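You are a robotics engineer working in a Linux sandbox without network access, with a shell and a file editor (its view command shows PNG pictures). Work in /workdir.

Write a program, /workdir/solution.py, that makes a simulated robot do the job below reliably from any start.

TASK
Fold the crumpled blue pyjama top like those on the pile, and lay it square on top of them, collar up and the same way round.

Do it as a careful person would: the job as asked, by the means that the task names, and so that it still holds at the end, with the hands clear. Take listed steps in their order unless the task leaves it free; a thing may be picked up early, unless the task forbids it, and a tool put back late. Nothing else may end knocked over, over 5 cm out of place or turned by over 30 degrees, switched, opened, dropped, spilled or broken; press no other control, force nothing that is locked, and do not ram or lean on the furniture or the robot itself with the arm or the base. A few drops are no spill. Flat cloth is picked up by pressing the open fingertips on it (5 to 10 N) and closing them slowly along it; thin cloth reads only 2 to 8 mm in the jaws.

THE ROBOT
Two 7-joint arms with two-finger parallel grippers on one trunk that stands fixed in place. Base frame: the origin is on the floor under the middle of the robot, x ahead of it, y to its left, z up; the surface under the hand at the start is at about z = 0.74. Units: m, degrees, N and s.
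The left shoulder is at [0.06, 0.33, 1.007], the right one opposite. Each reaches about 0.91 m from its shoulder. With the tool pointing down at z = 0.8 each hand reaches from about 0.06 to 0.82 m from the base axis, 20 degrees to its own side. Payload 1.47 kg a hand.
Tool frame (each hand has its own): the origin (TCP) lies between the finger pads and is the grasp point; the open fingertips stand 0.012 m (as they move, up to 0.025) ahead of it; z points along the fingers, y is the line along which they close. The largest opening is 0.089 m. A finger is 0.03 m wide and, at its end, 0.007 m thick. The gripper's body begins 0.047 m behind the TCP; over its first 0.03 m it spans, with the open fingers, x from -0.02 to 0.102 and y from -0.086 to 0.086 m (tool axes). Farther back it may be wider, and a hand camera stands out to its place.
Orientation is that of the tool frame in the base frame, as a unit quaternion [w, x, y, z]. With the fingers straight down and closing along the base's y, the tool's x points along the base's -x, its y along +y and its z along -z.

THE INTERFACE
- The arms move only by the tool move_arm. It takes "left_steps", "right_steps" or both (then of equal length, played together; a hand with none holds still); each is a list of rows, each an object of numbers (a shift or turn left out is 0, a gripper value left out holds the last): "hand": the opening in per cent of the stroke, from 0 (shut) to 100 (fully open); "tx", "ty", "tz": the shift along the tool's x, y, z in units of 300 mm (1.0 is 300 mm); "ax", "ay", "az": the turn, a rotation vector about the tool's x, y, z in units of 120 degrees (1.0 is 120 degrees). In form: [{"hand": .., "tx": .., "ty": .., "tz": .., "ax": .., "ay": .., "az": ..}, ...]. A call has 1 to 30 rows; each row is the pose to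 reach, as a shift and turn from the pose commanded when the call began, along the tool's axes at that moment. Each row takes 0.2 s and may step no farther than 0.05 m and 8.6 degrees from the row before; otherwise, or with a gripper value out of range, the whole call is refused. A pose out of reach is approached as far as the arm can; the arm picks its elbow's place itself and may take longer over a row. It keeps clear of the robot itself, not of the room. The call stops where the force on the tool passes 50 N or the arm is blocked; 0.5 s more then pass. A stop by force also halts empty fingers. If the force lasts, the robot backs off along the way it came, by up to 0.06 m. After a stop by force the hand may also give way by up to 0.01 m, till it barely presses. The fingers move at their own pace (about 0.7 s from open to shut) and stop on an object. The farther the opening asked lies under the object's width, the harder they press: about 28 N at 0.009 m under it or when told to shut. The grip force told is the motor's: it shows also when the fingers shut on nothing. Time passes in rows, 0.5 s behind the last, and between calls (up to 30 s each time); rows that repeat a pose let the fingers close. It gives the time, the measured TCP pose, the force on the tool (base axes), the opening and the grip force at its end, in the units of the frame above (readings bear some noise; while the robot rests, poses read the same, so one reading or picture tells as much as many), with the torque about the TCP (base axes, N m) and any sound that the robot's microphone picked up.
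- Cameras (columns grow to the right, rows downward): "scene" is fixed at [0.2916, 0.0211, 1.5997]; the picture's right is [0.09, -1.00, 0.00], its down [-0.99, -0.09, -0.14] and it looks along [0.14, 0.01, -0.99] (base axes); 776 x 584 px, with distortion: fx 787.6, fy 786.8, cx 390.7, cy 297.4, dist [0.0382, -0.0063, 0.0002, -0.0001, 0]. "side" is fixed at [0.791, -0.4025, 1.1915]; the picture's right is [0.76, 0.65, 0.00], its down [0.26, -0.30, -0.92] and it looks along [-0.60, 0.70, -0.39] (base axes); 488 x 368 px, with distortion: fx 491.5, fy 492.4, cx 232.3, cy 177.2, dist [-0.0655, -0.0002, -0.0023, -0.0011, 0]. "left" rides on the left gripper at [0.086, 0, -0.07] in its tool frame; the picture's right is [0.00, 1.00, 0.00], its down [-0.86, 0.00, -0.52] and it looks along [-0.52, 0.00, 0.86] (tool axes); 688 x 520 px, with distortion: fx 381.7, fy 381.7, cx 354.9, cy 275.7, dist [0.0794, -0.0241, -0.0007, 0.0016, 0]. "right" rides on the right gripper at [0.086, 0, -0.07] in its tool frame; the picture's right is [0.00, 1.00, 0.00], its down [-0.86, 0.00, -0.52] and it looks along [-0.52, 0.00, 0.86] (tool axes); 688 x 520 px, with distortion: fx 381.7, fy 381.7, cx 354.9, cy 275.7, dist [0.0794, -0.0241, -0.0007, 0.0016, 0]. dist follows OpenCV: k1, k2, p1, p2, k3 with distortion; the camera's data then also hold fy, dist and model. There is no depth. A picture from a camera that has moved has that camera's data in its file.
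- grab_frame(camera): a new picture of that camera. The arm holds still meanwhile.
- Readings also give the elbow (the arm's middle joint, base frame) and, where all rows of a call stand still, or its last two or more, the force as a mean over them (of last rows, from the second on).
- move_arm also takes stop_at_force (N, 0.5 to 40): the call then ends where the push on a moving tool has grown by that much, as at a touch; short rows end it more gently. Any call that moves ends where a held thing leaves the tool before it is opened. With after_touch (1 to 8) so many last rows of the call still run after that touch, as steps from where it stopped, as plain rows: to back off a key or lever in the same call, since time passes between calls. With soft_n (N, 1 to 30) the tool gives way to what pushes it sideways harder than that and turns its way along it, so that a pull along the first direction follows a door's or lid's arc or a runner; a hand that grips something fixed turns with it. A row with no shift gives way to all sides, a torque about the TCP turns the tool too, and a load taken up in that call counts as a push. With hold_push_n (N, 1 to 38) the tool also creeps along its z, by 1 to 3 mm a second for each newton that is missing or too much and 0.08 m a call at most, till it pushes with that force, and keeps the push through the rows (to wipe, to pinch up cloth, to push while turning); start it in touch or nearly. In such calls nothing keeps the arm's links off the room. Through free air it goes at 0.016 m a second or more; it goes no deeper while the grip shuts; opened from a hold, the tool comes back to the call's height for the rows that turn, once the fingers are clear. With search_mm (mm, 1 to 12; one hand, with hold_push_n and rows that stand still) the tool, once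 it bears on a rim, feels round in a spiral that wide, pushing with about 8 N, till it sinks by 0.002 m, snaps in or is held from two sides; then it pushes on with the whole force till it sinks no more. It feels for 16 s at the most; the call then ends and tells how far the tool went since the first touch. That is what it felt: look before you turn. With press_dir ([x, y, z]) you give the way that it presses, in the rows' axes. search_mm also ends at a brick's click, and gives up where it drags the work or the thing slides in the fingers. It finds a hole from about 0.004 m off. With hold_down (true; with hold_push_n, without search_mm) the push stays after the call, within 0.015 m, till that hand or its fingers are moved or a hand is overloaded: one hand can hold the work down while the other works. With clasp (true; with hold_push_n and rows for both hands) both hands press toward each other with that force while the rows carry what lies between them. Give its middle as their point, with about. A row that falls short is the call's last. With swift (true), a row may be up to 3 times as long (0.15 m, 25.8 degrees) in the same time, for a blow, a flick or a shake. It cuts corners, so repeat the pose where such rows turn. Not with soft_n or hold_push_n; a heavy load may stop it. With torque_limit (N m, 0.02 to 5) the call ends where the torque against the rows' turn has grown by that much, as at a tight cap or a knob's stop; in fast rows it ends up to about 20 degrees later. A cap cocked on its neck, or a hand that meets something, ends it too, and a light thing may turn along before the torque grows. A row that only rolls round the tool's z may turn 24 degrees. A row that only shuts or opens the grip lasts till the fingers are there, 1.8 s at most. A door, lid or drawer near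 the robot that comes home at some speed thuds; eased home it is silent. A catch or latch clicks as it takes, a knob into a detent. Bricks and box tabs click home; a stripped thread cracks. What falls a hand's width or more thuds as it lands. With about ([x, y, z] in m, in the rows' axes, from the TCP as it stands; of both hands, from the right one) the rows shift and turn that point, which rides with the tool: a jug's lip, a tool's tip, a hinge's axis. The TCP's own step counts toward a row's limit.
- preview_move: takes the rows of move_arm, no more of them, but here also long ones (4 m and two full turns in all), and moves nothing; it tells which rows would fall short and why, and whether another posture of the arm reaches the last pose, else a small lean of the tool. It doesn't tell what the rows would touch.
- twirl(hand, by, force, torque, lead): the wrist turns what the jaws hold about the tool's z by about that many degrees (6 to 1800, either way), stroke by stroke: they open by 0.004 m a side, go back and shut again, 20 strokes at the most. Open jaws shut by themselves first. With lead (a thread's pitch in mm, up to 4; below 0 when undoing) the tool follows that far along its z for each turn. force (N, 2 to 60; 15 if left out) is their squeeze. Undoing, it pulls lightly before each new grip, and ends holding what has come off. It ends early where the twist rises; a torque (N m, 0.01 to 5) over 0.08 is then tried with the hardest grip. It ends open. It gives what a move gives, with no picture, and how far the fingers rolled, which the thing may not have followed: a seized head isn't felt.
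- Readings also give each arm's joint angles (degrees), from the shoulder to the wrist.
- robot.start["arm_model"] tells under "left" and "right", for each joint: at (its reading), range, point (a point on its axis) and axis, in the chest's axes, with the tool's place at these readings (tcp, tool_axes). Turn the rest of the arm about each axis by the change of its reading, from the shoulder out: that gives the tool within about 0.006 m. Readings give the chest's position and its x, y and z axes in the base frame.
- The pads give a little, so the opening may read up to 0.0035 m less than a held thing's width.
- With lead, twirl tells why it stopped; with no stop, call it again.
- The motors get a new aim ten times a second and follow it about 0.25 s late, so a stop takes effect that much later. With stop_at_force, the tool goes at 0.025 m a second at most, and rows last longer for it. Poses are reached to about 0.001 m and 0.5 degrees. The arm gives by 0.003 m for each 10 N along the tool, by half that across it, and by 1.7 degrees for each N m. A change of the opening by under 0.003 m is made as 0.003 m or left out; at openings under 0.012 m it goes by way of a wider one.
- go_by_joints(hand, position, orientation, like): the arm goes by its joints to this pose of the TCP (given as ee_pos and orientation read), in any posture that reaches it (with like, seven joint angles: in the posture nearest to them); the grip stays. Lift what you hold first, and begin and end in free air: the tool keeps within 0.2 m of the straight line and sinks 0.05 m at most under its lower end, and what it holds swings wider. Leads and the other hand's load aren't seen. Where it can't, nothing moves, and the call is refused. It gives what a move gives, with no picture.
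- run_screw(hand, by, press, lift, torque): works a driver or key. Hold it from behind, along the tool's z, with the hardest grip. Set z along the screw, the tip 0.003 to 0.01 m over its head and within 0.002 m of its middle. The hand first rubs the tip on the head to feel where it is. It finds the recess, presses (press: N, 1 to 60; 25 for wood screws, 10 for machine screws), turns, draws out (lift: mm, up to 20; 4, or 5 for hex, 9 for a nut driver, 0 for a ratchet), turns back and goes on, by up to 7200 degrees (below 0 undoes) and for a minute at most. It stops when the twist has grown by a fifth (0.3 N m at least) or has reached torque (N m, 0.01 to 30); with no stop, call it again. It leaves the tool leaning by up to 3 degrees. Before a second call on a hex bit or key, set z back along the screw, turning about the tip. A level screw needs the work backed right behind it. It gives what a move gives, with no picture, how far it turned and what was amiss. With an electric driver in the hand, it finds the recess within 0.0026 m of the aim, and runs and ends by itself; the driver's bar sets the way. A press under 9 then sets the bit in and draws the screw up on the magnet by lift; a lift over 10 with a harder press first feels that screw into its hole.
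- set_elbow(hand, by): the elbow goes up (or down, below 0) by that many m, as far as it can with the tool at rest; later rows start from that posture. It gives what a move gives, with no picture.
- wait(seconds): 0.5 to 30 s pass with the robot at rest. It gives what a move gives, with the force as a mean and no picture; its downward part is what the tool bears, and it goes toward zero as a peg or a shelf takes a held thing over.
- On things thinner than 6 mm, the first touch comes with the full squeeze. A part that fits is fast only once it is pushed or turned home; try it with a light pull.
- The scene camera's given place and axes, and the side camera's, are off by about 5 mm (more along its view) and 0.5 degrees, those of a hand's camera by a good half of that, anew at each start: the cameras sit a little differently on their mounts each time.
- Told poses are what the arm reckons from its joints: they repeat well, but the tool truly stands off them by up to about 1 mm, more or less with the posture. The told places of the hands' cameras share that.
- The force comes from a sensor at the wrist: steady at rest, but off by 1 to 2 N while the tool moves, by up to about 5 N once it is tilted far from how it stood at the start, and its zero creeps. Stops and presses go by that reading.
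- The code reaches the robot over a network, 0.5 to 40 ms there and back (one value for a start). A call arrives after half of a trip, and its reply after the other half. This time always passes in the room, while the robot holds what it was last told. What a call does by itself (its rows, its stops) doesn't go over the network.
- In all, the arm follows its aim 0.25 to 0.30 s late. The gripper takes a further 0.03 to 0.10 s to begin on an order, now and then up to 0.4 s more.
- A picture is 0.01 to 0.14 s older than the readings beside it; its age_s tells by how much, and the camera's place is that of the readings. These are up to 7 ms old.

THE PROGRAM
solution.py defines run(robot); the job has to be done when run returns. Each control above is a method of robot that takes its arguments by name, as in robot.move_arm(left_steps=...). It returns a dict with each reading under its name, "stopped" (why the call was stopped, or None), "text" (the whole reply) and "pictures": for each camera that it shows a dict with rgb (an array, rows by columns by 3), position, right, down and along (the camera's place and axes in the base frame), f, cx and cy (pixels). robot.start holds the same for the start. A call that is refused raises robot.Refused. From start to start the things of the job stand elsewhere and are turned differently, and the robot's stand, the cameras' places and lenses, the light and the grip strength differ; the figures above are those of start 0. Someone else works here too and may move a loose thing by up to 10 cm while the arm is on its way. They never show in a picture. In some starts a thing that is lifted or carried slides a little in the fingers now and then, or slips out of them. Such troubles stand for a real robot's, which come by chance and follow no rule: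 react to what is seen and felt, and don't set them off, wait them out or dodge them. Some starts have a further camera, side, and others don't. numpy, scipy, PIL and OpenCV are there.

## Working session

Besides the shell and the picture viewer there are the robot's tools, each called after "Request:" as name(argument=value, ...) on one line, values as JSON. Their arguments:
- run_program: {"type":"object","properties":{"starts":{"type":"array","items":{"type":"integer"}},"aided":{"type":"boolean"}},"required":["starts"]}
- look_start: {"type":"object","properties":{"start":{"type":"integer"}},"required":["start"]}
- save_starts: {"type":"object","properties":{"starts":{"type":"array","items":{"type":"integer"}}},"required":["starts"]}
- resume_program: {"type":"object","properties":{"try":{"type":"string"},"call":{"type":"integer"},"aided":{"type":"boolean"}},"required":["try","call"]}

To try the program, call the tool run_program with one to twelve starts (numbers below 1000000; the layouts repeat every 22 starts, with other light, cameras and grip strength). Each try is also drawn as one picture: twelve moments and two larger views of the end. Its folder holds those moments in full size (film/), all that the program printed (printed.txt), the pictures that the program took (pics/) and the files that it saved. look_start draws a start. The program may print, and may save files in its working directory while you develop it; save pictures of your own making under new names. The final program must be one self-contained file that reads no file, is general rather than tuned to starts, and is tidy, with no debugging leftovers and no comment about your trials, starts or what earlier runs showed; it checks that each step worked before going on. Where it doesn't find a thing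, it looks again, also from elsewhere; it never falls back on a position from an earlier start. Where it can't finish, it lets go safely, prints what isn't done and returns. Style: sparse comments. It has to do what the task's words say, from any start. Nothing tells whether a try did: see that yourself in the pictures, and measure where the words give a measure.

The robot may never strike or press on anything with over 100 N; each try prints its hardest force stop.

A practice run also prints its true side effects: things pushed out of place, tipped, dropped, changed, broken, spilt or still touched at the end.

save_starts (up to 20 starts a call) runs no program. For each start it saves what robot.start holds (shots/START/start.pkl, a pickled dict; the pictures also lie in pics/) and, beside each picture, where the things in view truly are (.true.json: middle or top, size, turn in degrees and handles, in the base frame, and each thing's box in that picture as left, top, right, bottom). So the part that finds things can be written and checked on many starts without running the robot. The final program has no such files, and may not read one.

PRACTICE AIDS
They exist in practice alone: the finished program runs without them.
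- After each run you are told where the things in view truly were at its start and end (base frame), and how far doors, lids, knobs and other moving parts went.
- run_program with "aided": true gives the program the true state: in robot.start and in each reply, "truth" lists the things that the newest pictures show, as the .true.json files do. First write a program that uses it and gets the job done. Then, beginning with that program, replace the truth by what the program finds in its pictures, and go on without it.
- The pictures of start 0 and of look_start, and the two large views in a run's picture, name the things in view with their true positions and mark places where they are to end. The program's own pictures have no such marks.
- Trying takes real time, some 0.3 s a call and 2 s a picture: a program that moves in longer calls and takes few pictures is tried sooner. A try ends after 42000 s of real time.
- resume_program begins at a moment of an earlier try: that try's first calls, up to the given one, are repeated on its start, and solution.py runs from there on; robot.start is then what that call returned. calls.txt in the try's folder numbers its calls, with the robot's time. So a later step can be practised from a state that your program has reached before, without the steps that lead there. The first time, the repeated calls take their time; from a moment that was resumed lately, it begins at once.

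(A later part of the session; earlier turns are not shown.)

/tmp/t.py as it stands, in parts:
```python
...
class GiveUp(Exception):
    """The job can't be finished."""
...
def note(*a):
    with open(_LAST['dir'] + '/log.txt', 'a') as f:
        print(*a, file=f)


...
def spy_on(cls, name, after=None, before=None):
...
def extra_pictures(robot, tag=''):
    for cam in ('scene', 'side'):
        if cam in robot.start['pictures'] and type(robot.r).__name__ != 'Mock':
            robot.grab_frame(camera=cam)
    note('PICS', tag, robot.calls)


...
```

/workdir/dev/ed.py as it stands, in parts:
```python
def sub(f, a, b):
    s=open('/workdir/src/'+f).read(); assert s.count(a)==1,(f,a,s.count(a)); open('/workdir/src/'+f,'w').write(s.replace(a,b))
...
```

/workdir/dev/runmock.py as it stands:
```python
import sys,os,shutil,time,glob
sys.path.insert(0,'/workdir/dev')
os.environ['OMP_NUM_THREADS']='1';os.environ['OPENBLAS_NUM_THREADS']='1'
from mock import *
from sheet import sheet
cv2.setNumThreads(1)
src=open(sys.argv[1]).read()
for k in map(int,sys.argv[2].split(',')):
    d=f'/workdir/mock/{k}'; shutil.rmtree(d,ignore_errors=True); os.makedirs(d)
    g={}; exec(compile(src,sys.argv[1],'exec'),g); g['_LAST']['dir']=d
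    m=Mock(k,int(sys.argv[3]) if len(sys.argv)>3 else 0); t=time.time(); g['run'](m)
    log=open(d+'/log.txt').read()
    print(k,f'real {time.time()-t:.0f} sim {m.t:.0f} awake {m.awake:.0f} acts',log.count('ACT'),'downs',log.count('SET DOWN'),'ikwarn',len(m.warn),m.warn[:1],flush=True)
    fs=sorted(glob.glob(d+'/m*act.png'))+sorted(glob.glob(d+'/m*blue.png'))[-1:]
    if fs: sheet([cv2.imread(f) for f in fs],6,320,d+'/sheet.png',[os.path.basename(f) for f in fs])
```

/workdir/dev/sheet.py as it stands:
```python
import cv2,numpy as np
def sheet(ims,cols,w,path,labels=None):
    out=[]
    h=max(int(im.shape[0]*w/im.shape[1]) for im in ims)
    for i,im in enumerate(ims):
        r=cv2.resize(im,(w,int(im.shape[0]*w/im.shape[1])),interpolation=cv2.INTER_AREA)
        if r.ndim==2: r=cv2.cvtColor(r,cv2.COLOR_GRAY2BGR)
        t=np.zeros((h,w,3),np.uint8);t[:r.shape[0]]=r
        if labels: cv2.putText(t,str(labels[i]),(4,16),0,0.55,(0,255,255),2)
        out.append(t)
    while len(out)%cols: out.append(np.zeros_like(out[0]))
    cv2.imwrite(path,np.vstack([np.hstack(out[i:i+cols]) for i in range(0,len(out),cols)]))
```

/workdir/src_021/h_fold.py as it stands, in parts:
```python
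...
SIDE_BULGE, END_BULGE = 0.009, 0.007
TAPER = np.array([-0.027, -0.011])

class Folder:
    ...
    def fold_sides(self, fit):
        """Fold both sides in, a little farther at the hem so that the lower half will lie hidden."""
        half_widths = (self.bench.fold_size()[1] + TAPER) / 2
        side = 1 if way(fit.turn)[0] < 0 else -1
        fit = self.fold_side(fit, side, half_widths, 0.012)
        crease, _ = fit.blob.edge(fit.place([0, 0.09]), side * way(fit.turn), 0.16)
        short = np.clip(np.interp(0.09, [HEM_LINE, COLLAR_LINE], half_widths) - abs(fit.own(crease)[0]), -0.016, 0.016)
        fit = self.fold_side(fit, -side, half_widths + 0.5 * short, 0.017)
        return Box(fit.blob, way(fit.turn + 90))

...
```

```bash
cd /workdir; ls runs/021_start100/m*png | tr '\n' ' ' | sed 's/runs\/021_start100\///g'; cat dev/acts.py; COLS=5 W=380 python dev/acts.py view/a.png 150 021_start100:4,5,6,7,8,9,17,18,19
```

```text
m01_blue.png m02_pile.png m03_pile.png m04_clear.png m05_blue.png m06_act.png m07_blue.png m08_act.png m09_blue.png m10_act.png m11_blue.png m12_act.png m13_blue.png m14_act.png m15_blue.png m16_act.png m17_blue.png m18_act.png m19_blue.png m20_act.png m21_blue.png m22_blue.png m23_act.png m24_blue.png m25_act.png m26_blue.png m27_act.png m28_blue.png m29_act.png m30_blue.png m31_act.png m32_blue.png m33_act.png m34_blue.png m35_act.png m36_blue.png m37_act.png m38_blue.png m39_act.png m40_blue.png m41_act.png m42_blue.png m43_act.png m44_blue.png m45_act.png """acts.py OUT half run:n,n,... run:n ... : enlarged act maps (n = index of the ACT, 0-based, may be negative)"""
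import sys,glob,re,cv2,numpy as np
sys.path.insert(0,'/workdir/dev')
from sheet import sheet
ims,labs=[],[]; h=int(sys.argv[2])
for a in sys.argv[3:]:
    r,ns=a.split(':'); fs=sorted(glob.glob(f'/workdir/runs/{r}/m*_act.png'),key=lambda f:int(re.findall(r'/m(\d+)_',f)[0]))
    for n in map(int,ns.split(',')):
        im=cv2.imread(fs[n]); m=(im[...,0].astype(int)-im[...,2]>15)&(im[...,0].astype(int)-im[...,1]>8); m=cv2.erode(np.uint8(m),np.ones((7,7)))>0
        c=np.median(np.argwhere(m),0).astype(int) if m.any() else np.array(im.shape[:2])//2
        im=cv2.copyMakeBorder(im,h,h,h,h,0)[c[0]:c[0]+2*h,c[1]:c[1]+2*h]
        ims.append(cv2.resize(im,(400,400),interpolation=cv2.INTER_CUBIC)); labs.append(r.split('t')[-1]+f' act{n}')
sheet(ims,min(int(__import__("os").environ.get("COLS",4)),len(ims)),int(__import__("os").environ.get("W",370)),sys.argv[1],labs)
```

View /workdir/view/a.png

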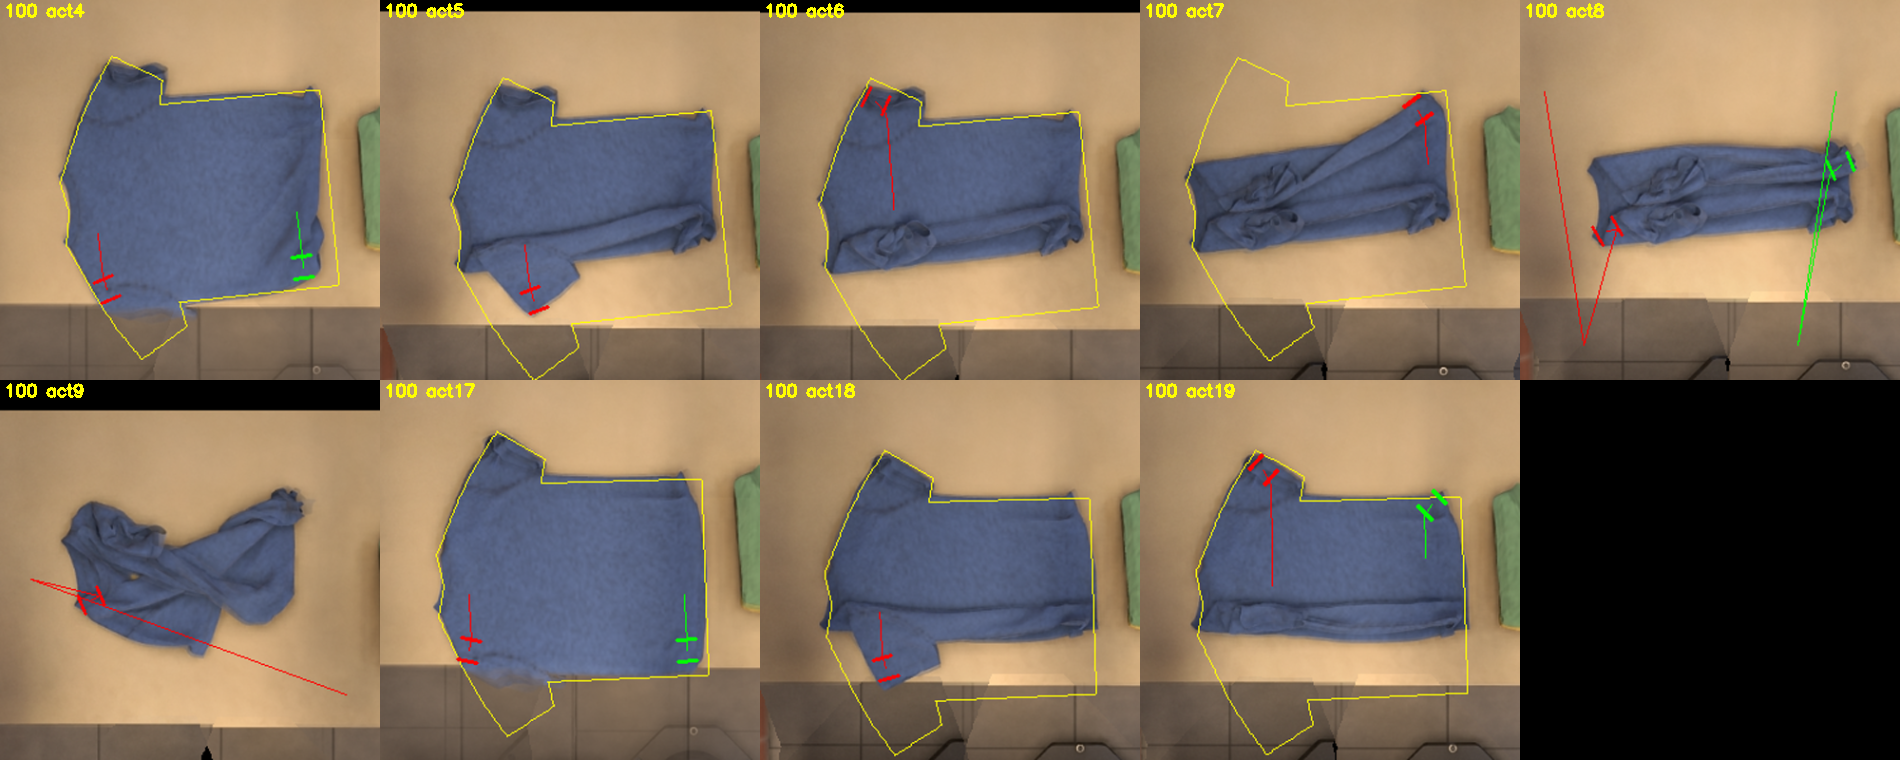

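```bash
cd /workdir; cat dev/t_sides.py; python dev/t_sides.py 2>&1 | tail -40
```

```text
import glob,re,sys,os,numpy as np
sys.path.insert(0,'/tmp')
from lib import *
for r in sorted(glob.glob('/workdir/runs/01[567]_*')+glob.glob('/workdir/runs/02*')):
    if not os.path.exists(r+'/log.txt'): continue
    on=False; n=0; cur=[]
    ms=sorted(int(re.findall(r'/m(\d+)\.npz',f)[0]) for f in glob.glob(r+'/m*.npz'))
    k=-1
    for l in open(r+'/log.txt'):
        if l.startswith('FOUND'): k+=1
        if l.startswith('READY'): ready=l.split('rough')[1].strip()
        if l.startswith('FLAT'): on=True; cur=[]
        elif on and l.startswith('ACT'):
            p=[np.array(list(map(float,m))) for m in re.findall(r'[LR]\(([-\d.]+),([-\d.]+) ',l)]
            h=len(p)//2; cur.append([round(float(length(p[i]-p[h+i])),3) for i in range(h)])
        elif on and l.startswith('BOX'):
            on=False; ax=float(l.split('axis')[1].split()[0])
            b=Box(Blob(np.load(f'{r}/m{ms[k]:02d}.npz')['mask'],0.1),way(ax))
            w=[round(float(length(np.subtract(*[b.blob.edge(b.place(a),s*across(b.axis),0.03)[0] for s in (1,-1)]))),3) for a in (-0.17,-0.09,0,0.07,0.14)]
            print(os.path.basename(r),cur,'widths hem..shoulder',w,'|',ready[:60])
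015_start15 [[0.179, 0.096], [0.196], [0.097]] widths hem..shoulder [0.163, 0.184, 0.189, 0.191, 0.193] | 0.0 corners [0.01, 0.023, 0.009, 0.025] neck 0.006 hem 0.007
015_start15 [[0.229, 0.096], [0.22, 0.096]] widths hem..shoulder [0.15, 0.176, 0.183, 0.2, 0.203] | 10.1 corners [0.036, 0.005, 0.037, 0.002] neck 0.009 hem 0.0
015_start16 [[0.212, 0.097], [0.195], [0.097]] widths hem..shoulder [0.186, 0.2, 0.202, 0.199, 0.197] | 1.5 corners [0.001, 0.039, 0.019, 0.005] neck 0.008 hem 0.01
015_start16 [[0.224, 0.097], [0.1, 0.096]] widths hem..shoulder [0.154, 0.17, 0.176, 0.189, 0.208] | 10.9 corners [0.002, 0.061, 0.009, -0.002] neck 0.004 hem 0.
015_start2 [[0.177, 0.096], [0.096, 0.155]] widths hem..shoulder [0.154, 0.164, 0.17, 0.176, 0.187] | 1.1 corners [0.009, 0.033, -0.001, 0.033] neck 0.005 hem 0.0
015_start20 [[0.097, 0.206], [0.096, 0.222]] widths hem..shoulder [0.147, 0.162, 0.177, 0.181, 0.189] | 0.0 corners [0.01, 0.01, 0.006, -0.002] neck -0.0 hem -0.001
015_start21 [[0.097, 0.176], [0.228], [0.097]] widths hem..shoulder [0.158, 0.171, 0.181, 0.178, 0.181] | 0.6 corners [-0.001, 0.033, 0.003, -0.002] neck 0.003 hem -0
015_start4 [[0.202, 0.097], [0.101, 0.181]] widths hem..shoulder [0.181, 0.193, 0.193, 0.19, 0.195] | 0.0 corners [0.005, 0.024, 0.007, 0.013] neck 0.005 hem 0.0
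015_start4 [[0.221, 0.096], [0.216, 0.096]] widths hem..shoulder [0.155, 0.171, 0.176, 0.185, 0.194] | 1.8 corners [0.009, 0.002, 0.03, 0.0] neck 0.002 hem 0.016
016_start16 [[0.182, 0.097], [0.172, 0.097]] widths hem..shoulder [0.151, 0.161, 0.164, 0.16, 0.158] | 0.8 corners [0.027, 0.024, 0.009, 0.0] neck 0.007 hem 0.002
016_start20 [[0.097, 0.212], [0.104, 0.231]] widths hem..shoulder [0.162, 0.172, 0.181, 0.173, 0.179] | 0.0 corners [0.008, 0.008, 0.02, 0.018] neck 0.008 hem 0.012
016_start21 [[0.19, 0.097], [0.144], [0.097]] widths hem..shoulder [0.154, 0.169, 0.166, 0.164, 0.168] | 5.8 corners [0.015, 0.052, 0.006, 0.026] neck 0.003 hem 0.00
016_start3 [[0.162, 0.103], [0.169, 0.1]] widths hem..shoulder [0.167, 0.168, 0.165, 0.164, 0.169] | 2.0 corners [-0.002, 0.035, 0.006, 0.037] neck 0.006 hem 0.0
016_start3 [[0.247, 0.097], [0.224, 0.095]] widths hem..shoulder [0.144, 0.155, 0.152, 0.158, 0.159] | 0.0 corners [0.004, 0.008, 0.013, -0.001] neck 0.004 hem 0.0
016_start4 [[0.1, 0.175], [0.142], [0.097]] widths hem..shoulder [0.162, 0.175, 0.172, 0.163, 0.17] | 10.4 corners [0.0, 0.051, 0.0, 0.05] neck 0.006 hem 0.008
017_start44 [[0.113, 0.25], [0.096, 0.257]] widths hem..shoulder [0.144, 0.154, 0.151, 0.16, 0.164] | 5.4 corners [0.026, 0.006, 0.038, -0.007] neck 0.008 hem 0.0
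017_start45 [[0.209, 0.097], [0.211, 0.096]] widths hem..shoulder [0.139, 0.155, 0.159, 0.161, 0.165] | 0.6 corners [0.026, 0.016, 0.006, 0.0] neck 0.005 hem 0.003
017_start51 [[0.203, 0.097], [0.148, 0.096]] widths hem..shoulder [0.147, 0.158, 0.169, 0.171, 0.168] | 2.5 corners [0.026, 0.041, 0.01, 0.0] neck 0.007 hem 0.001
017_start53 [[0.098, 0.097], [0.097], [0.21, 0.095]] widths hem..shoulder [0.115, 0.128, 0.15, 0.164, 0.173] | 0.0 corners [0.02, 0.012, 0.012, 0.0] neck 0.002 hem 0.002
017_start54 [[0.097, 0.186], [0.097, 0.237]] widths hem..shoulder [0.139, 0.16, 0.165, 0.176, 0.183] | 12.4 corners [0.026, 0.029, 0.042, 0.005] neck 0.006 hem 0.0
017_start55 [[0.221, 0.097], [0.182, 0.097]] widths hem..shoulder [0.14, 0.164, 0.171, 0.169, 0.17] | 6.9 corners [0.02, 0.026, 0.036, 0.006] neck 0.01 hem 0.006
020_start73 [[0.197, 0.097], [0.212, 0.096]] widths hem..shoulder [0.141, 0.154, 0.158, 0.162, 0.164] | 6.8 corners [0.015, 0.005, 0.01, 0.0] neck 0.012 hem 0.006
020_start75 [[0.112, 0.225], [0.097, 0.172]] widths hem..shoulder [0.109, 0.116, 0.127, 0.144, 0.144] | 17.8 corners [0.036, 0.01, 0.044, 0.026] neck 0.006 hem 0.01
020_start76 [[0.204, 0.097], [0.223, 0.097]] widths hem..shoulder [0.155, 0.167, 0.161, 0.158, 0.159] | 3.4 corners [0.006, 0.005, 0.022, 0.019] neck 0.007 hem 0.02
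020_start77 [[0.201, 0.097], [0.243, 0.097]] widths hem..shoulder [0.148, 0.16, 0.155, 0.156, 0.16] | 2.3 corners [0.032, -0.002, 0.0, 0.0] neck 0.004 hem 0.001
020_start78 [[0.109, 0.097], [0.097], [0.155]] widths hem..shoulder [0.18, 0.184, 0.159, 0.145, 0.152] | 6.1 corners [0.039, 0.03, 0.01, 0.0] neck 0.007 hem 0.001
020_start82 [[0.15, 0.097], [0.208, 0.097]] widths hem..shoulder [0.158, 0.166, 0.167, 0.163, 0.161] | 0.0 corners [0.002, 0.012, 0.007, 0.0] neck 0.004 hem -0.002
021_start100 [[0.089, 0.09], [0.088], [0.172], [0.087]] widths hem..shoulder [0.119, 0.125, 0.137, 0.143, 0.14] | 7.6 corners [0.008, 0.013, 0.038, 0.001] neck 0.009 hem 0.02
021_start80 [[0.191, 0.089], [0.088, 0.089]] widths hem..shoulder [0.163, 0.172, 0.178, 0.173, 0.171] | 31.2 corners [0.008, 0.086, 0.007, 0.0] neck 0.005 hem -0.00
021_start86 [[0.206, 0.089], [0.222, 0.089]] widths hem..shoulder [0.152, 0.166, 0.169, 0.167, 0.173] | 0.0 corners [0.007, 0.005, 0.016, 0.008] neck 0.006 hem 0.00
021_start87 [[0.201, 0.089], [0.208, 0.086]] widths hem..shoulder [0.148, 0.151, 0.158, 0.163, 0.165] | 0.0 corners [0.004, 0.013, 0.002, 0.0] neck 0.001 hem -0.004
021_start91 [[0.152, 0.092], [0.205, 0.089]] widths hem..shoulder [0.159, 0.167, 0.168, 0.168, 0.17] | 3.1 corners [0.013, 0.027, 0.015, 0.044] neck 0.006 hem 0.00
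021_start97 [[0.089, 0.161], [0.09, 0.224]] widths hem..shoulder [0.135, 0.151, 0.166, 0.163, 0.159] | 30.2 corners [0.039, 0.0, 0.032, 0.004] neck 0.006 hem 0.043
```

```bash
cd /workdir; python - <<'E'
import sys; sys.path.insert(0,'dev')
from ed import *
sub('h_fold.py','TAPER = np.array([-0.027, -0.011])','TAPER = np.array([-0.025, -0.008])')
sub('h_fold.py','-0.016, 0.016)\n','-0.02, 0.02)\n')
sub('h_fold.py','half_widths + 0.5 * short','half_widths + 0.7 * short')
E
cat dev/ids0.py dev/x3.py; sed -n 150,200p dev/debug.py; cat src/c_sight.py
```

```text
IDS = {0: [0.4225, 0.1883, 1.0206, 0.4502, -0.109, 1.0499], 1: [0.3961, 0.504, 1.0573, 0.4598, 0.0497, 1.0126], 2: [0.4297, 0.1716, 1.0031, 0.4346, -0.1586, 1.0547], 3: [0.3535, 0.1693, 1.0951, 0.417, -0.2003, 1.0191], 4: [0.4016, 0.2297, 1.0579, 0.4288, -0.1746, 1.0075], 5: [0.4942, 0.3484, 1.0389, 0.5076, -0.0801, 1.0699], 6: [0.4297, 0.1718, 1.0664, 0.437, -0.1528, 1.0504], 7: [0.4995, 0.3356, 1.038, 0.3798, -0.0951, 1.0774], 8: [0.3621, 0.149, 1.1041, 0.3706, -0.1266, 1.0788], 9: [0.4625, 0.0142, 1.03, 0.4624, -0.4758, 1.0638], 10: [0.438, 0.1501, 1.0392, 0.3685, -0.1324, 1.094], 11: [0.4429, 0.4631, 1.021, 0.4627, -0.0112, 1.0071], 12: [0.4277, 0.3156, 1.0277, 0.4626, -0.0128, 0.9974], 13: [0.3691, 0.131, 1.103, 0.427, -0.1787, 1.0052], 14: [0.3783, 0.389, 1.103, 0.4602, -0.0511, 1.0142], 15: [0.4508, 0.1059, 1.0497, 0.4154, -0.2039, 1.0259], 16: [0.4418, 0.1381, 0.9988, 0.4192, -0.1964, 1.0529], 17: [0.4517, 0.2055, 1.0487, 0.4349, -0.1598, 1.0611], 18: [0.4552, 0.2459, 1.0891, 0.4293, -0.1734, 1.0213], 19: [0.4985, 0.3385, 1.0231, 0.3862, -0.0641, 1.0611], 20: [0.4627, -0.0057, 1.0746, 0.4799, -0.4234, 1.0826], 21: [0.5158, -0.0253, 0.9968, 0.3598, -0.4128, 1.0915]}


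def start_id(s):
    v = np.array(list(s['left_ee_pos']) + list(s['right_ee_pos']))
    return min(IDS, key=lambda i: np.linalg.norm(v - IDS[i]))


def extra_pictures(robot, tag=''):
    for cam in ('scene', 'side'):
        if cam in robot.start['pictures'] and type(robot.r).__name__ != 'Mock':
            robot.grab_frame(camera=cam)
    note('PICS', tag, robot.calls)


CAP = 8000


def _timed(self, *a, **kw):
    if _time.time() - _T0 > CAP:
        raise GiveUp('time')


spy_on(Hands, 'pinch', before=_timed)
spy_on(Hands, 'release', before=lambda self, *a: extra_pictures(self.arms.robot, 'before release'))
spy_on(Hands, 'stretch', after=lambda self, out, ends: extra_pictures(self.arms.robot, 'hang'))
spy_on(Folder, 'fold_sides', before=lambda self, fit: (note('FLAT at call', self.bench.robot.calls), extra_pictures(self.bench.robot, 'flat')))
spy_on(Folder, 'fold_in_half', before=lambda self, strip: (note('STRIP at call', self.bench.robot.calls), extra_pictures(self.bench.robot, 'strip')))
spy_on(Stacker, 'stack', before=lambda self, b: (note('BUNDLE at call', self.bench.robot.calls), extra_pictures(self.bench.robot, 'bundle')),
       after=lambda self, out, b: note('DONE'))
spy_on(Bench, 'look_closely', after=lambda self, out, a: extra_pictures(self.robot, 'placed'))


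def _hung(self):
    if len(self.holding) and self.arms.gap(next(iter(self.holding))) > 0.004 and self.arms.pose(next(iter(self.holding)))[2] > 0.81 and _LAST.get('stacking'):
        extra_pictures(self.arms.robot, 'held')


spy_on(Hands, 'check_hold', after=lambda self, out: _hung(self))
spy_on(Stacker, 'stack', before=lambda self, b: _LAST.update(stacking=True))
spy_on(Spreader, 'spread', before=lambda self, f: _LAST.update(stacking=False))
    spy = Spy(robot)
    try:
        (experiment if 'experiment' in globals() else _run)(spy)
    except Exception:
        note(_traceback.format_exc())
        print('crash', _traceback.format_exc().strip().split('\n')[-1])
    note('END', spy.t, truth_blue())

# ---------------------------------------------------------------- pictures

CELL = 0.002
MAP_X, MAP_Y = np.arange(0.1, 1.15, CELL), np.arange(-1.1, 1.1, CELL)
HAND_CAMERA = np.array([0.086, 0.0, -0.07 - TIP])
CORNER_INSET = 0.021


def to_cells(points):
    """Base x, y -> column, row of the table map."""
    return (np.asarray(points)[..., ::-1] - [MAP_Y[0], MAP_X[0]]) / CELL


def from_cells(cells):
    return (np.asarray(cells, float) * CELL + [MAP_Y[0], MAP_X[0]])[..., ::-1]


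def sample(layer, points, order=1):
    cells = to_cells(points)
    return ndimage.map_coordinates(layer, [cells[..., 1], cells[..., 0]], order=order, mode='nearest')


def project(picture, points):
    offset = (points - picture['position']).astype(np.float32)
    depth = np.maximum(offset @ picture['along'].astype(np.float32), 1e-3)
    x, y = (offset @ picture[k].astype(np.float32) / depth for k in ('right', 'down'))
    k1, k2, p1, p2, k3 = map(float, picture.get('dist', np.zeros(5)))
    r2 = np.minimum(x * x + y * y, 2.0)
    gain = 1 + r2 * (k1 + r2 * (k2 + r2 * k3))
    u = picture['cx'] + picture['f'] * (x * gain + 2 * p1 * x * y + p2 * (r2 + 2 * x * x))
    v = picture['cy'] + picture.get('fy', picture['f']) * (y * gain + p1 * (r2 + 2 * y * y) + 2 * p2 * x * y)
    return u.astype(np.float32), v.astype(np.float32)


def unproject(picture, pixels, z):
    lens = np.array([[picture['f'], 0, picture['cx']], [0, picture.get('fy', picture['f']), picture['cy']], [0, 0, 1]])
    flat = cv2.undistortPoints(np.asarray(pixels, float).reshape(-1, 1, 2), lens,
                               np.asarray(picture.get('dist', np.zeros(5)), float))[:, 0]
    rays = picture['along'] + flat[:, :1] * picture['right'] + flat[:, 1:] * picture['down']
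    return (picture['position'] + rays * (z - picture['position'][2]) / rays[:, 2:])[:, :2]


def past_fingers(picture):
    """The pixels of a hand camera's picture that the open fingers leave free."""
    rows, columns = picture['rgb'].shape[:2]
    free = np.zeros((rows, columns), np.uint8)
    free[5:-3, 3:-3] = 1
    for side in (1, -1):
        edge = np.array([[0.32, 0.135], [0.255, 0.33], [0.34, 0.8], [1.2, 0.8], [0.52, 0.135]]) * [side, 1]
        cv2.fillPoly(free, [np.int32(edge * picture['f'] + [picture['cx'], picture['cy']])], 0)
    return free


def blueness(rgb):
    r, g, b = cv2.split(cv2.GaussianBlur(rgb.astype(np.float32), (0, 0), 0.8))
    return np.minimum((b - 0.8 * r - 0.2 * g - 3) / (b + r + 14) - 0.025, 3 * (b - g) / (b + g + 14))


def greenness(rgb):
    r, g, b = cv2.split(cv2.GaussianBlur(rgb.astype(np.float32), (0, 0), 0.8))
    return 0.75 * (g - np.maximum(r, b) - 2) / (g + 14)


def either_top(rgb):
    return np.maximum(blueness(rgb), greenness(rgb))


def print_warmth(rgb):
    """How warm the colour is where blue cloth lies round it."""
    cloth = cv2.morphologyEx(np.uint8(blueness(rgb) > 0), cv2.MORPH_CLOSE, np.ones((15, 15), np.uint8))
    cloth = cv2.erode(np.uint8(ndimage.binary_fill_holes(cloth)), np.ones((5, 5), np.uint8))
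    r, g, b = cv2.split(cv2.GaussianBlur(rgb.astype(np.float32), (0, 0), 0.8))
    return np.where(cloth, (np.minimum(r, 1.2 * g) - b) / (b + r + 14), np.float32(-0.3))


def contrast(rgb):
    soft = np.log(cv2.GaussianBlur(rgb.astype(np.float32), (0, 0), 1.5) + 12)
    return np.hypot(cv2.Sobel(soft, -1, 1, 0), cv2.Sobel(soft, -1, 0, 1)).max(2) / 8


def plain(rgb):
    """One where the picture shows an even surface that isn't blue."""
    return np.float32((contrast(rgb) < 0.011) & (blueness(rgb) < -0.02))


class Map:
    """Hand camera pictures laid on a level plane."""

    def __init__(self, pictures, z):
        self.pictures = pictures
        plane = np.stack([*np.meshgrid(MAP_X, MAP_Y, indexing='ij'), np.full((len(MAP_X), len(MAP_Y)), z)], -1)
        self.lookups, self.weights = [], []
        for picture in pictures:
            lookup = project(picture, plane)
            steep = (picture['position'][2] - z) / length(plane - picture['position'])
            self.lookups.append(lookup)
            self.weights.append(cv2.remap(past_fingers(picture), *lookup, cv2.INTER_NEAREST) * steep ** 12)
        self.seen = sum(self.weights) > 0

    def layer(self, measure):
        parts = (weight * cv2.remap(measure(picture['rgb']), *lookup, cv2.INTER_LINEAR)
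                 for picture, lookup, weight in zip(self.pictures, self.lookups, self.weights))
        return sum(parts) / (sum(self.weights) + 1e-12)

    def patch(self, measure, table, brink):
        """The patch round the place on the table that has most of a colour, which the light may share."""
        beyond = (MAP_X > brink)[:, None]
        strength = ndimage.uniform_filter(np.where(table & beyond & self.seen, self.layer(measure), -0.1), 25)
        least = 0.3 * max(0.0, strength.max() - 0.14)
        mask = beyond & (self.layer(lambda rgb: np.clip(measure(rgb) - least, -0.1, 0.1)) > 0)
        labels = ndimage.label(grown(grown(grown(mask, -0.002), 0.006), -0.004))[0]
        return ndimage.binary_fill_holes((labels == labels.flat[np.argmax(strength)]) & (labels > 0))


def grown(mask, by):
    """The mask widened by so many metres, or shrunk if below zero."""
    size = 2 * round(abs(by) / CELL) + 1
    disc = cv2.getStructuringElement(cv2.MORPH_ELLIPSE, (size, size))
    return (cv2.dilate if by > 0 else cv2.erode)(mask.astype(np.uint8), disc) > 0


def largest(mask):
    labels, count = ndimage.label(mask)
    return labels == 1 + np.argmax(np.bincount(labels.ravel())[1:]) if count else mask


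def resample(loop, spacing):
    loop = np.vstack([loop, loop[:1]])
    run = np.r_[0, np.cumsum(length(np.diff(loop, axis=0)))]
    marks = np.arange(0, run[-1], spacing)
    return np.c_[np.interp(marks, run, loop[:, 0]), np.interp(marks, run, loop[:, 1])]


def signed_distance(mask):
    mask = mask.astype(np.uint8)
    outside, inside = (cv2.distanceTransform(m, cv2.DIST_L2, 5) for m in (1 - mask, mask))
    return np.where(mask, 0.5 - inside, outside - 0.5) * CELL


class Blob:
    """A silhouette on the map; cloth that hangs over the table's brink is not part of it."""

    def __init__(self, mask, brink):
        self.mask, self.brink = mask, brink
        self.motif = None
        self.area = mask.sum() * CELL ** 2
        self.centre = from_cells(np.argwhere(mask).mean(0)[::-1])
        self.distance = signed_distance(mask)
        contour = max(cv2.findContours(mask.astype(np.uint8), cv2.RETR_EXTERNAL, cv2.CHAIN_APPROX_NONE)[0], key=len)
        smooth = ndimage.gaussian_filter1d(from_cells(contour[:, 0]), 1.0, axis=0, mode='wrap')
        self.outline = resample(smooth, 0.003)

    def with_motif(self, warm):
        """The silhouette with the light print of the top's front in it, if that shows."""
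        inside = self.distance < -0.005
        light = warm > np.median(warm[inside]) + 0.13
        if (light & inside).sum() * CELL ** 2 < 6e-5:
            return self
        notch = grown(grown(self.mask, 0.04), -0.04) & grown(light & inside, 0.045)
        whole = Blob(self.mask | notch, self.brink)
        whole.motif = from_cells(np.median(np.argwhere(light & (whole.distance < -0.005)), 0)[::-1])
        return whole

    def tips(self, arm=9):
        """Convex corners of the outline as (point, inward direction, angle), sharpest first."""
        before, after = (unit(np.roll(self.outline, k, 0) - self.outline) for k in (arm, -arm))
        inward = unit(before + after)
        angle = np.degrees(np.arccos(np.clip((before * after).sum(1), -1, 1)))
        angle[sample(self.distance, self.outline + 0.008 * inward) > 0] = 180
        sharpest = (angle == ndimage.minimum_filter1d(angle, 13, mode='wrap')) & (angle < 145)
        return sorted(((self.outline[i], inward[i], angle[i]) for i in np.flatnonzero(sharpest)), key=lambda t: t[2])

    def ends(self):
        """The two points of the outline that lie farthest apart."""
        apart = length(self.outline[:, None] - self.outline)
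        return self.outline[list(np.unravel_index(np.argmax(apart), apart.shape))]

    def apex_edge(self, shortest, longest):
        """The ends of the straightest edge of such a length from a corner far off the long axis, or None."""
        ends = self.ends()
        corners = np.array([point for point, _, _ in self.tips(14)] + list(ends))
        chords = sample(self.distance, np.linspace(corners[:, None], corners, 25))
        apex, apart = abs((corners - ends[0]) @ across(unit(ends[1] - ends[0]))) > 0.14, length(corners[:, None] - corners)
        bends = np.where(apex & (apart > shortest) & (apart < longest), np.maximum(-chords, 2 * chords).max(0), np.inf)
        return corners[list(np.unravel_index(np.argmin(bends), bends.shape))] if bends.min() < 0.04 else None

    def inward(self, point, reach=0.05):
        cloth = from_cells(np.argwhere(self.mask)[:, ::-1])
        return unit(cloth[length(cloth - point) < reach].mean(0) - point)

    def corner(self, guess, inward, within):
        """The outermost point of the outline near a guess."""
        away = length(self.outline - guess)
        near = away < max(within, away.min() + 0.015)
        return self.outline[near][np.argmin((self.outline[near] - guess) @ inward + 0.25 * away[near])]

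    def edge(self, origin, outward, span):
        """The straight line along the outline's side beyond a stretch through the origin: middle and normal."""
        along = across(outward)
        marks = np.linspace(-span / 2, span / 2, 25)
        rays = origin + marks[:, None, None] * along + np.arange(0, 0.35, 0.001)[:, None] * outward
        inside = sample(self.distance, rays) < 0
        reach = (inside * np.arange(inside.shape[1])).max(1) * 0.001
        slope, middle = stats.theilslopes(reach, marks, method='joint')[:2]
        return origin + middle * outward, unit(outward - slope * along)


class Box:
    """The rectangle of a folded top; its axis points to the collar, and its grips lie at the other end's corners."""

    def __init__(self, blob, axis):
        self.blob, self.centre = blob, blob.centre
        for _ in range(2):
            (left, left_way), (right, right_way) = (blob.edge(self.centre, s * across(axis), 0.12) for s in (1, -1))
            axis = unit(across(right_way - left_way))
            self.centre = (left + right) / 2
        self.axis, self.width = axis, (left - right) @ across(axis)
        along = (blob.outline - self.centre) @ axis
        foot = (blob.edge(self.centre, -axis, 0.12)[0] - self.centre) @ axis
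        self.length = along.max() - foot
        self.centre = self.centre + axis * (along.max() + foot) / 2
        self.fill = blob.area / (self.width * self.length)
        self.spill = (abs(self.own(blob.outline)) - [self.length / 2, self.width / 2]).max()
        sideways = np.outer([1, -1], across(axis))
        inside = [blob.edge(self.place(0.04 - self.length / 2), out, 0.03)[0] - CORNER_INSET * out for out in sideways]
        self.grips = self.own(np.array([blob.edge(point, -axis, 0.02)[0] for point in inside]))

    def own(self, points):
        return turned(points - self.centre, -heading(self.axis))

    def place(self, along, aside=0.0):
        return self.centre + along * self.axis + aside * across(self.axis)

    def moved(self, centre, axis):
        box = copy.copy(self)
        box.centre, box.axis = centre, axis
        return box

    def corners(self):
        return np.array([self.place(a * self.length, b * self.width) for a in (0.5, -0.5) for b in (0.5, -0.5)])


def collar_way(blob):
    """The way to a folded top's collar: the end of its long axis that has the emptier corners."""
    corners = cv2.boxPoints(cv2.minAreaRect(blob.outline.astype(np.float32)))
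    axis = unit(max(np.diff(corners[:3], axis=0), key=length))
    empty = sample(blob.distance, corners) * np.sign((corners - blob.centre) @ axis)
    return axis * np.sign(empty.sum())
```

```bash
cd /workdir; cat > dev/x4.py <<'E'


CAP = 12000


def _timed(self, *a, **kw):
    if _time.time() - _T0 > CAP:
        raise GiveUp('time')


spy_on(Hands, 'pinch', before=_timed)
spy_on(Folder, 'fold_sides', before=lambda self, fit: note('FLAT at call', self.bench.robot.calls))
spy_on(Folder, 'fold_in_half', before=lambda self, strip: note('STRIP at call', self.bench.robot.calls))
spy_on(Stacker, 'stack', before=lambda self, b: note('BUNDLE at call', self.bench.robot.calls), after=lambda self, out, b: note('DONE'))
spy_on(Bench, 'look_closely', after=lambda self, out, a: extra_pictures(self.robot, 'placed'))
E
./build.sh /tmp/t.py dev/debug.py dev/ids0.py dev/x4.py; cat build.sh
for f in 1 -1; do FLAT=$f timeout 200 python dev/runmock.py /tmp/t.py 4 | tail -2; grep -c Traceback mock/4/log.txt; done; cp /tmp/t.py solution.py; cp -r src src_022
```

```text
#!/bin/bash
# build.sh OUT [extra dev files]
out=$1; shift
cat /workdir/src/[a-z]_*.py "$@" > $out
The top is not folded and stacked: the top does not lie neatly on the pile
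4 real 158 sim 810 awake 224 acts 37 downs 6 ikwarn 0 []
0
The top is not folded and stacked: a side does not stay folded
4 real 123 sim 745 awake 232 acts 34 downs 6 ikwarn 0 []
0
```

Request:
run_program(starts=[101,102,103,104,105,106,107,108,109,110,111,112])

```text
start 101: the program ran to its end; ended at 311 s after 164 calls; force stops 0; side effects: none; picture: runs/022_start101/film.png
truly, at the start (base frame, m): blue pyjama top middle [0.397, -0.038, 0.766], its own corners (two of the hem, then the upper outer ends) [[0.416, -0.036, 0.741], [0.362, 0.002, 0.741], [0.327, 0.026, 0.745], [0.488, -0.078, 0.741]], the middle of its top edge [0.35, 0.067, 0.741], 24% lying open; folded green pyjama top middle [0.401, -0.365, 0.771], turned -89.0 degrees; folded yellow pyjama top middle [0.4, -0.373, 0.75], turned -91.0 degrees
truly, at the end (base frame, m): blue pyjama top middle [0.386, -0.371, 0.799], its own corners (two of the hem, then the upper outer ends) [[0.493, -0.323, 0.794], [0.486, -0.429, 0.783], [0.42, -0.33, 0.803], [0.382, -0.383, 0.807]], the middle of its top edge [0.487, -0.375, 0.795], 25% lying open; folded green pyjama top middle [0.401, -0.365, 0.771], turned -89.0 degrees; folded yellow pyjama top middle [0.4, -0.373, 0.75], turned -91.0 degrees

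start 102: the program ran to its end; ended at 662 s after 311 calls; force stops 0; side effects: none; picture: runs/022_start102/film.png
truly, at the start (base frame, m): blue pyjama top middle [0.683, 0.263, 0.766], its own corners (two of the hem, then the upper outer ends) [[0.7, 0.255, 0.741], [0.673, 0.316, 0.741], [0.655, 0.354, 0.745], [0.741, 0.182, 0.741]], the middle of its top edge [0.696, 0.377, 0.741], 24% lying open; folded green pyjama top middle [0.601, -0.115, 0.771], turned -89.0 degrees; folded yellow pyjama top middle [0.6, -0.124, 0.75], turned -91.0 degrees
truly, at the end (base frame, m): blue pyjama top middle [0.582, -0.112, 0.796], its own corners (two of the hem, then the upper outer ends) [[0.684, -0.073, 0.787], [0.667, -0.141, 0.793], [0.611, -0.099, 0.797], [0.606, -0.12, 0.786]], the middle of its top edge [0.696, -0.115, 0.783], 27% lying open; folded green pyjama top middle [0.601, -0.115, 0.771], turned -89.0 degrees; folded yellow pyjama top middle [0.6, -0.124, 0.75], turned -91.0 degrees

start 103: the program ran to its end; ended at 708 s after 364 calls; force stops 0; side effects: none; picture: runs/022_start103/film.png
truly, at the start (base frame, m): blue pyjama top middle [0.585, -0.021, 0.766], its own corners (two of the hem, then the upper outer ends) [[0.604, -0.025, 0.741], [0.563, 0.027, 0.741], [0.537, 0.06, 0.745], [0.66, -0.086, 0.741]], the middle of its top edge [0.571, 0.093, 0.741], 24% lying open; folded green pyjama top middle [0.551, -0.415, 0.771], turned -89.0 degrees; folded yellow pyjama top middle [0.55, -0.423, 0.75], turned -91.0 degrees
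truly, at the end (base frame, m): blue pyjama top middle [0.523, -0.41, 0.795], its own corners (two of the hem, then the upper outer ends) [[0.644, -0.385, 0.795], [0.624, -0.437, 0.794], [0.537, -0.422, 0.793], [0.561, -0.387, 0.797]], the middle of its top edge [0.627, -0.392, 0.801], 26% lying open; folded green pyjama top middle [0.538, -0.408, 0.771], turned -89.0 degrees; folded yellow pyjama top middle [0.538, -0.412, 0.75], turned -92.0 degrees

start 104: the program ran to its end; ended at 874 s after 448 calls; force stops 0; side effects: none; picture: runs/022_start104/film.png
truly, at the start (base frame, m): blue pyjama top middle [0.576, 0.02, 0.766], its own corners (two of the hem, then the upper outer ends) [[0.594, 0.015, 0.741], [0.555, 0.069, 0.741], [0.529, 0.102, 0.745], [0.649, -0.047, 0.741]], the middle of its top edge [0.563, 0.134, 0.741], 24% lying open; folded green pyjama top middle [0.601, -0.365, 0.771], turned -89.0 degrees; folded yellow pyjama top middle [0.6, -0.374, 0.75], turned -91.0 degrees
truly, at the end (base frame, m): blue pyjama top middle [0.706, 0.137, 0.745], its own corners (two of the hem, then the upper outer ends) [[0.55, 0.348, 0.742], [0.46, 0.04, 0.746], [0.706, -0.095, 0.745], [0.877, 0.324, 0.742]], the middle of its top edge [0.761, 0.144, 0.746], 78% lying open; folded green pyjama top middle [0.589, -0.358, 0.771], turned -89.0 degrees; folded yellow pyjama top middle [0.588, -0.363, 0.75], turned -91.0 degrees
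The top is not folded and stacked: time

start 105: the program ran to its end; ended at 288 s after 149 calls; force stops 0; side effects: none; picture: runs/022_start105/film.png
truly, at the start (base frame, m): blue pyjama top middle [0.553, 0.079, 0.766], its own corners (two of the hem, then the upper outer ends) [[0.57, 0.073, 0.741], [0.535, 0.13, 0.741], [0.513, 0.165, 0.745], [0.62, 0.007, 0.741]], the middle of its top edge [0.55, 0.194, 0.741], 24% lying open; folded green pyjama top middle [0.551, -0.315, 0.771], turned -89.0 degrees; folded yellow pyjama top middle [0.55, -0.323, 0.75], turned -91.0 degrees
truly, at the end (base frame, m): blue pyjama top middle [0.537, -0.318, 0.798], its own corners (two of the hem, then the upper outer ends) [[0.654, -0.223, 0.793], [0.624, -0.375, 0.791], [0.551, -0.302, 0.792], [0.567, -0.358, 0.795]], the middle of its top edge [0.643, -0.321, 0.8], 25% lying open; folded green pyjama top middle [0.551, -0.315, 0.771], turned -89.0 degrees; folded yellow pyjama top middle [0.55, -0.323, 0.75], turned -91.0 degrees

start 106: the program ran to its end; ended at 384 s after 204 calls; force stops 0; side effects: none; picture: runs/022_start106/film.png
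truly, at the start (base frame, m): blue pyjama top middle [0.564, 0.093, 0.766], its own corners (two of the hem, then the upper outer ends) [[0.583, 0.089, 0.741], [0.541, 0.141, 0.741], [0.515, 0.174, 0.745], [0.64, 0.029, 0.741]], the middle of its top edge [0.548, 0.207, 0.741], 24% lying open; folded green pyjama top middle [0.551, -0.315, 0.771], turned -89.0 degrees; folded yellow pyjama top middle [0.55, -0.323, 0.75], turned -91.0 degrees
truly, at the end (base frame, m): blue pyjama top middle [0.538, -0.316, 0.796], its own corners (two of the hem, then the upper outer ends) [[0.648, -0.291, 0.784], [0.616, -0.344, 0.8], [0.589, -0.332, 0.793], [0.565, -0.332, 0.786]], the middle of its top edge [0.647, -0.319, 0.788], 27% lying open; folded green pyjama top middle [0.551, -0.315, 0.771], turned -89.0 degrees; folded yellow pyjama top middle [0.55, -0.323, 0.75], turned -91.0 degrees

start 107: the program ran to its end; ended at 413 s after 217 calls; force stops 0; side effects: none; picture: runs/022_start107/film.png
truly, at the start (base frame, m): blue pyjama top middle [0.501, 0.11, 0.766], its own corners (two of the hem, then the upper outer ends) [[0.518, 0.101, 0.741], [0.494, 0.163, 0.741], [0.478, 0.202, 0.745], [0.554, 0.026, 0.741]], the middle of its top edge [0.52, 0.223, 0.741], 24% lying open; folded green pyjama top middle [0.501, -0.265, 0.771], turned -89.0 degrees; folded yellow pyjama top middle [0.5, -0.273, 0.75], turned -91.0 degrees
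truly, at the end (base frame, m): blue pyjama top middle [0.493, -0.263, 0.795], its own corners (two of the hem, then the upper outer ends) [[0.578, -0.217, 0.787], [0.593, -0.321, 0.789], [0.535, -0.229, 0.8], [0.527, -0.273, 0.786]], the middle of its top edge [0.609, -0.262, 0.783], 29% lying open; folded green pyjama top middle [0.501, -0.265, 0.771], turned -89.0 degrees; folded yellow pyjama top middle [0.5, -0.273, 0.75], turned -91.0 degrees

start 108: the program ran to its end; ended at 488 s after 253 calls; force stops 0; side effects: none; picture: runs/022_start108/film.png
truly, at the start (base frame, m): blue pyjama top middle [0.449, -0.112, 0.766], its own corners (two of the hem, then the upper outer ends) [[0.466, -0.12, 0.741], [0.434, -0.061, 0.741], [0.414, -0.024, 0.745], [0.512, -0.189, 0.741]], the middle of its top edge [0.453, 0.002, 0.741], 24% lying open; folded green pyjama top middle [0.451, -0.515, 0.771], turned -89.0 degrees; folded yellow pyjama top middle [0.45, -0.523, 0.75], turned -91.0 degrees
truly, at the end (base frame, m): blue pyjama top middle [0.429, -0.518, 0.795], its own corners (two of the hem, then the upper outer ends) [[0.547, -0.535, 0.795], [0.545, -0.561, 0.795], [0.445, -0.505, 0.796], [0.461, -0.463, 0.808]], the middle of its top edge [0.529, -0.51, 0.794], 27% lying open; folded green pyjama top middle [0.438, -0.509, 0.771], turned -89.0 degrees; folded yellow pyjama top middle [0.439, -0.513, 0.75], turned -92.0 degrees

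start 109: the program ran to its end; ended at 427 s after 225 calls; force stops 0; side effects: none; picture: runs/022_start109/film.png
truly, at the start (base frame, m): blue pyjama top middle [0.579, -0.225, 0.766], its own corners (two of the hem, then the upper outer ends) [[0.595, -0.235, 0.741], [0.574, -0.172, 0.741], [0.56, -0.132, 0.745], [0.628, -0.311, 0.741]], the middle of its top edge [0.602, -0.113, 0.741], 24% lying open; folded green pyjama top middle [0.551, -0.615, 0.771], turned -89.0 degrees; folded yellow pyjama top middle [0.55, -0.623, 0.75], turned -91.0 degrees
truly, at the end (base frame, m): blue pyjama top middle [0.519, -0.606, 0.798], its own corners (two of the hem, then the upper outer ends) [[0.633, -0.536, 0.792], [0.591, -0.648, 0.795], [0.518, -0.664, 0.803], [0.551, -0.599, 0.792]], the middle of its top edge [0.631, -0.605, 0.785], 27% lying open; folded green pyjama top middle [0.539, -0.604, 0.771], turned -89.0 degrees; folded yellow pyjama top middle [0.54, -0.608, 0.75], turned -91.0 degrees

start 110: the program ran to its end; ended at 435 s after 225 calls; force stops 0; side effects: none; picture: runs/022_start110/film.png
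truly, at the start (base frame, m): blue pyjama top middle [0.495, 0.055, 0.766], its own corners (two of the hem, then the upper outer ends) [[0.513, 0.049, 0.741], [0.477, 0.105, 0.741], [0.453, 0.141, 0.745], [0.564, -0.016, 0.741]], the middle of its top edge [0.49, 0.17, 0.741], 24% lying open; folded green pyjama top middle [0.451, -0.315, 0.771], turned -89.0 degrees; folded yellow pyjama top middle [0.45, -0.323, 0.75], turned -91.0 degrees
truly, at the end (base frame, m): blue pyjama top middle [0.44, -0.314, 0.794], its own corners (two of the hem, then the upper outer ends) [[0.541, -0.27, 0.786], [0.539, -0.358, 0.791], [0.48, -0.292, 0.792], [0.497, -0.323, 0.789]], the middle of its top edge [0.555, -0.318, 0.783], 28% lying open; folded green pyjama top middle [0.451, -0.315, 0.771], turned -89.0 degrees; folded yellow pyjama top middle [0.45, -0.323, 0.75], turned -91.0 degrees

start 111: the program ran to its end; ended at 638 s after 295 calls; force stops 0; side effects: none; picture: runs/022_start111/film.png
truly, at the start (base frame, m): blue pyjama top middle [0.627, 0.295, 0.766], its own corners (two of the hem, then the upper outer ends) [[0.645, 0.293, 0.741], [0.599, 0.341, 0.741], [0.57, 0.371, 0.745], [0.708, 0.238, 0.741]], the middle of its top edge [0.6, 0.407, 0.741], 24% lying open; folded green pyjama top middle [0.551, -0.065, 0.771], turned -89.0 degrees; folded yellow pyjama top middle [0.55, -0.073, 0.75], turned -91.0 degrees
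truly, at the end (base frame, m): blue pyjama top middle [0.543, -0.062, 0.8], its own corners (two of the hem, then the upper outer ends) [[0.629, -0.042, 0.794], [0.584, -0.132, 0.794], [0.607, -0.085, 0.794], [0.58, -0.063, 0.792]], the middle of its top edge [0.652, -0.061, 0.783], 26% lying open; folded green pyjama top middle [0.551, -0.065, 0.771], turned -89.0 degrees; folded yellow pyjama top middle [0.55, -0.073, 0.75], turned -91.0 degrees

start 112: the program ran to its end; ended at 506 s after 263 calls; force stops 0; side effects: none; picture: runs/022_start112/film.png
truly, at the start (base frame, m): blue pyjama top middle [0.524, -0.083, 0.766], its own corners (two of the hem, then the upper outer ends) [[0.542, -0.086, 0.741], [0.499, -0.035, 0.741], [0.472, -0.003, 0.745], [0.601, -0.144, 0.741]], the middle of its top edge [0.504, 0.03, 0.741], 24% lying open; folded green pyjama top middle [0.501, -0.365, 0.771], turned -89.0 degrees; folded yellow pyjama top middle [0.5, -0.373, 0.75], turned -91.0 degrees
truly, at the end (base frame, m): blue pyjama top middle [0.491, -0.352, 0.799], its own corners (two of the hem, then the upper outer ends) [[0.593, -0.301, 0.786], [0.581, -0.409, 0.79], [0.516, -0.32, 0.79], [0.528, -0.301, 0.804]], the middle of its top edge [0.601, -0.351, 0.783], 27% lying open; folded green pyjama top middle [0.501, -0.365, 0.771], turned -89.0 degrees; folded yellow pyjama top middle [0.5, -0.373, 0.75], turned -91.0 degrees
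```

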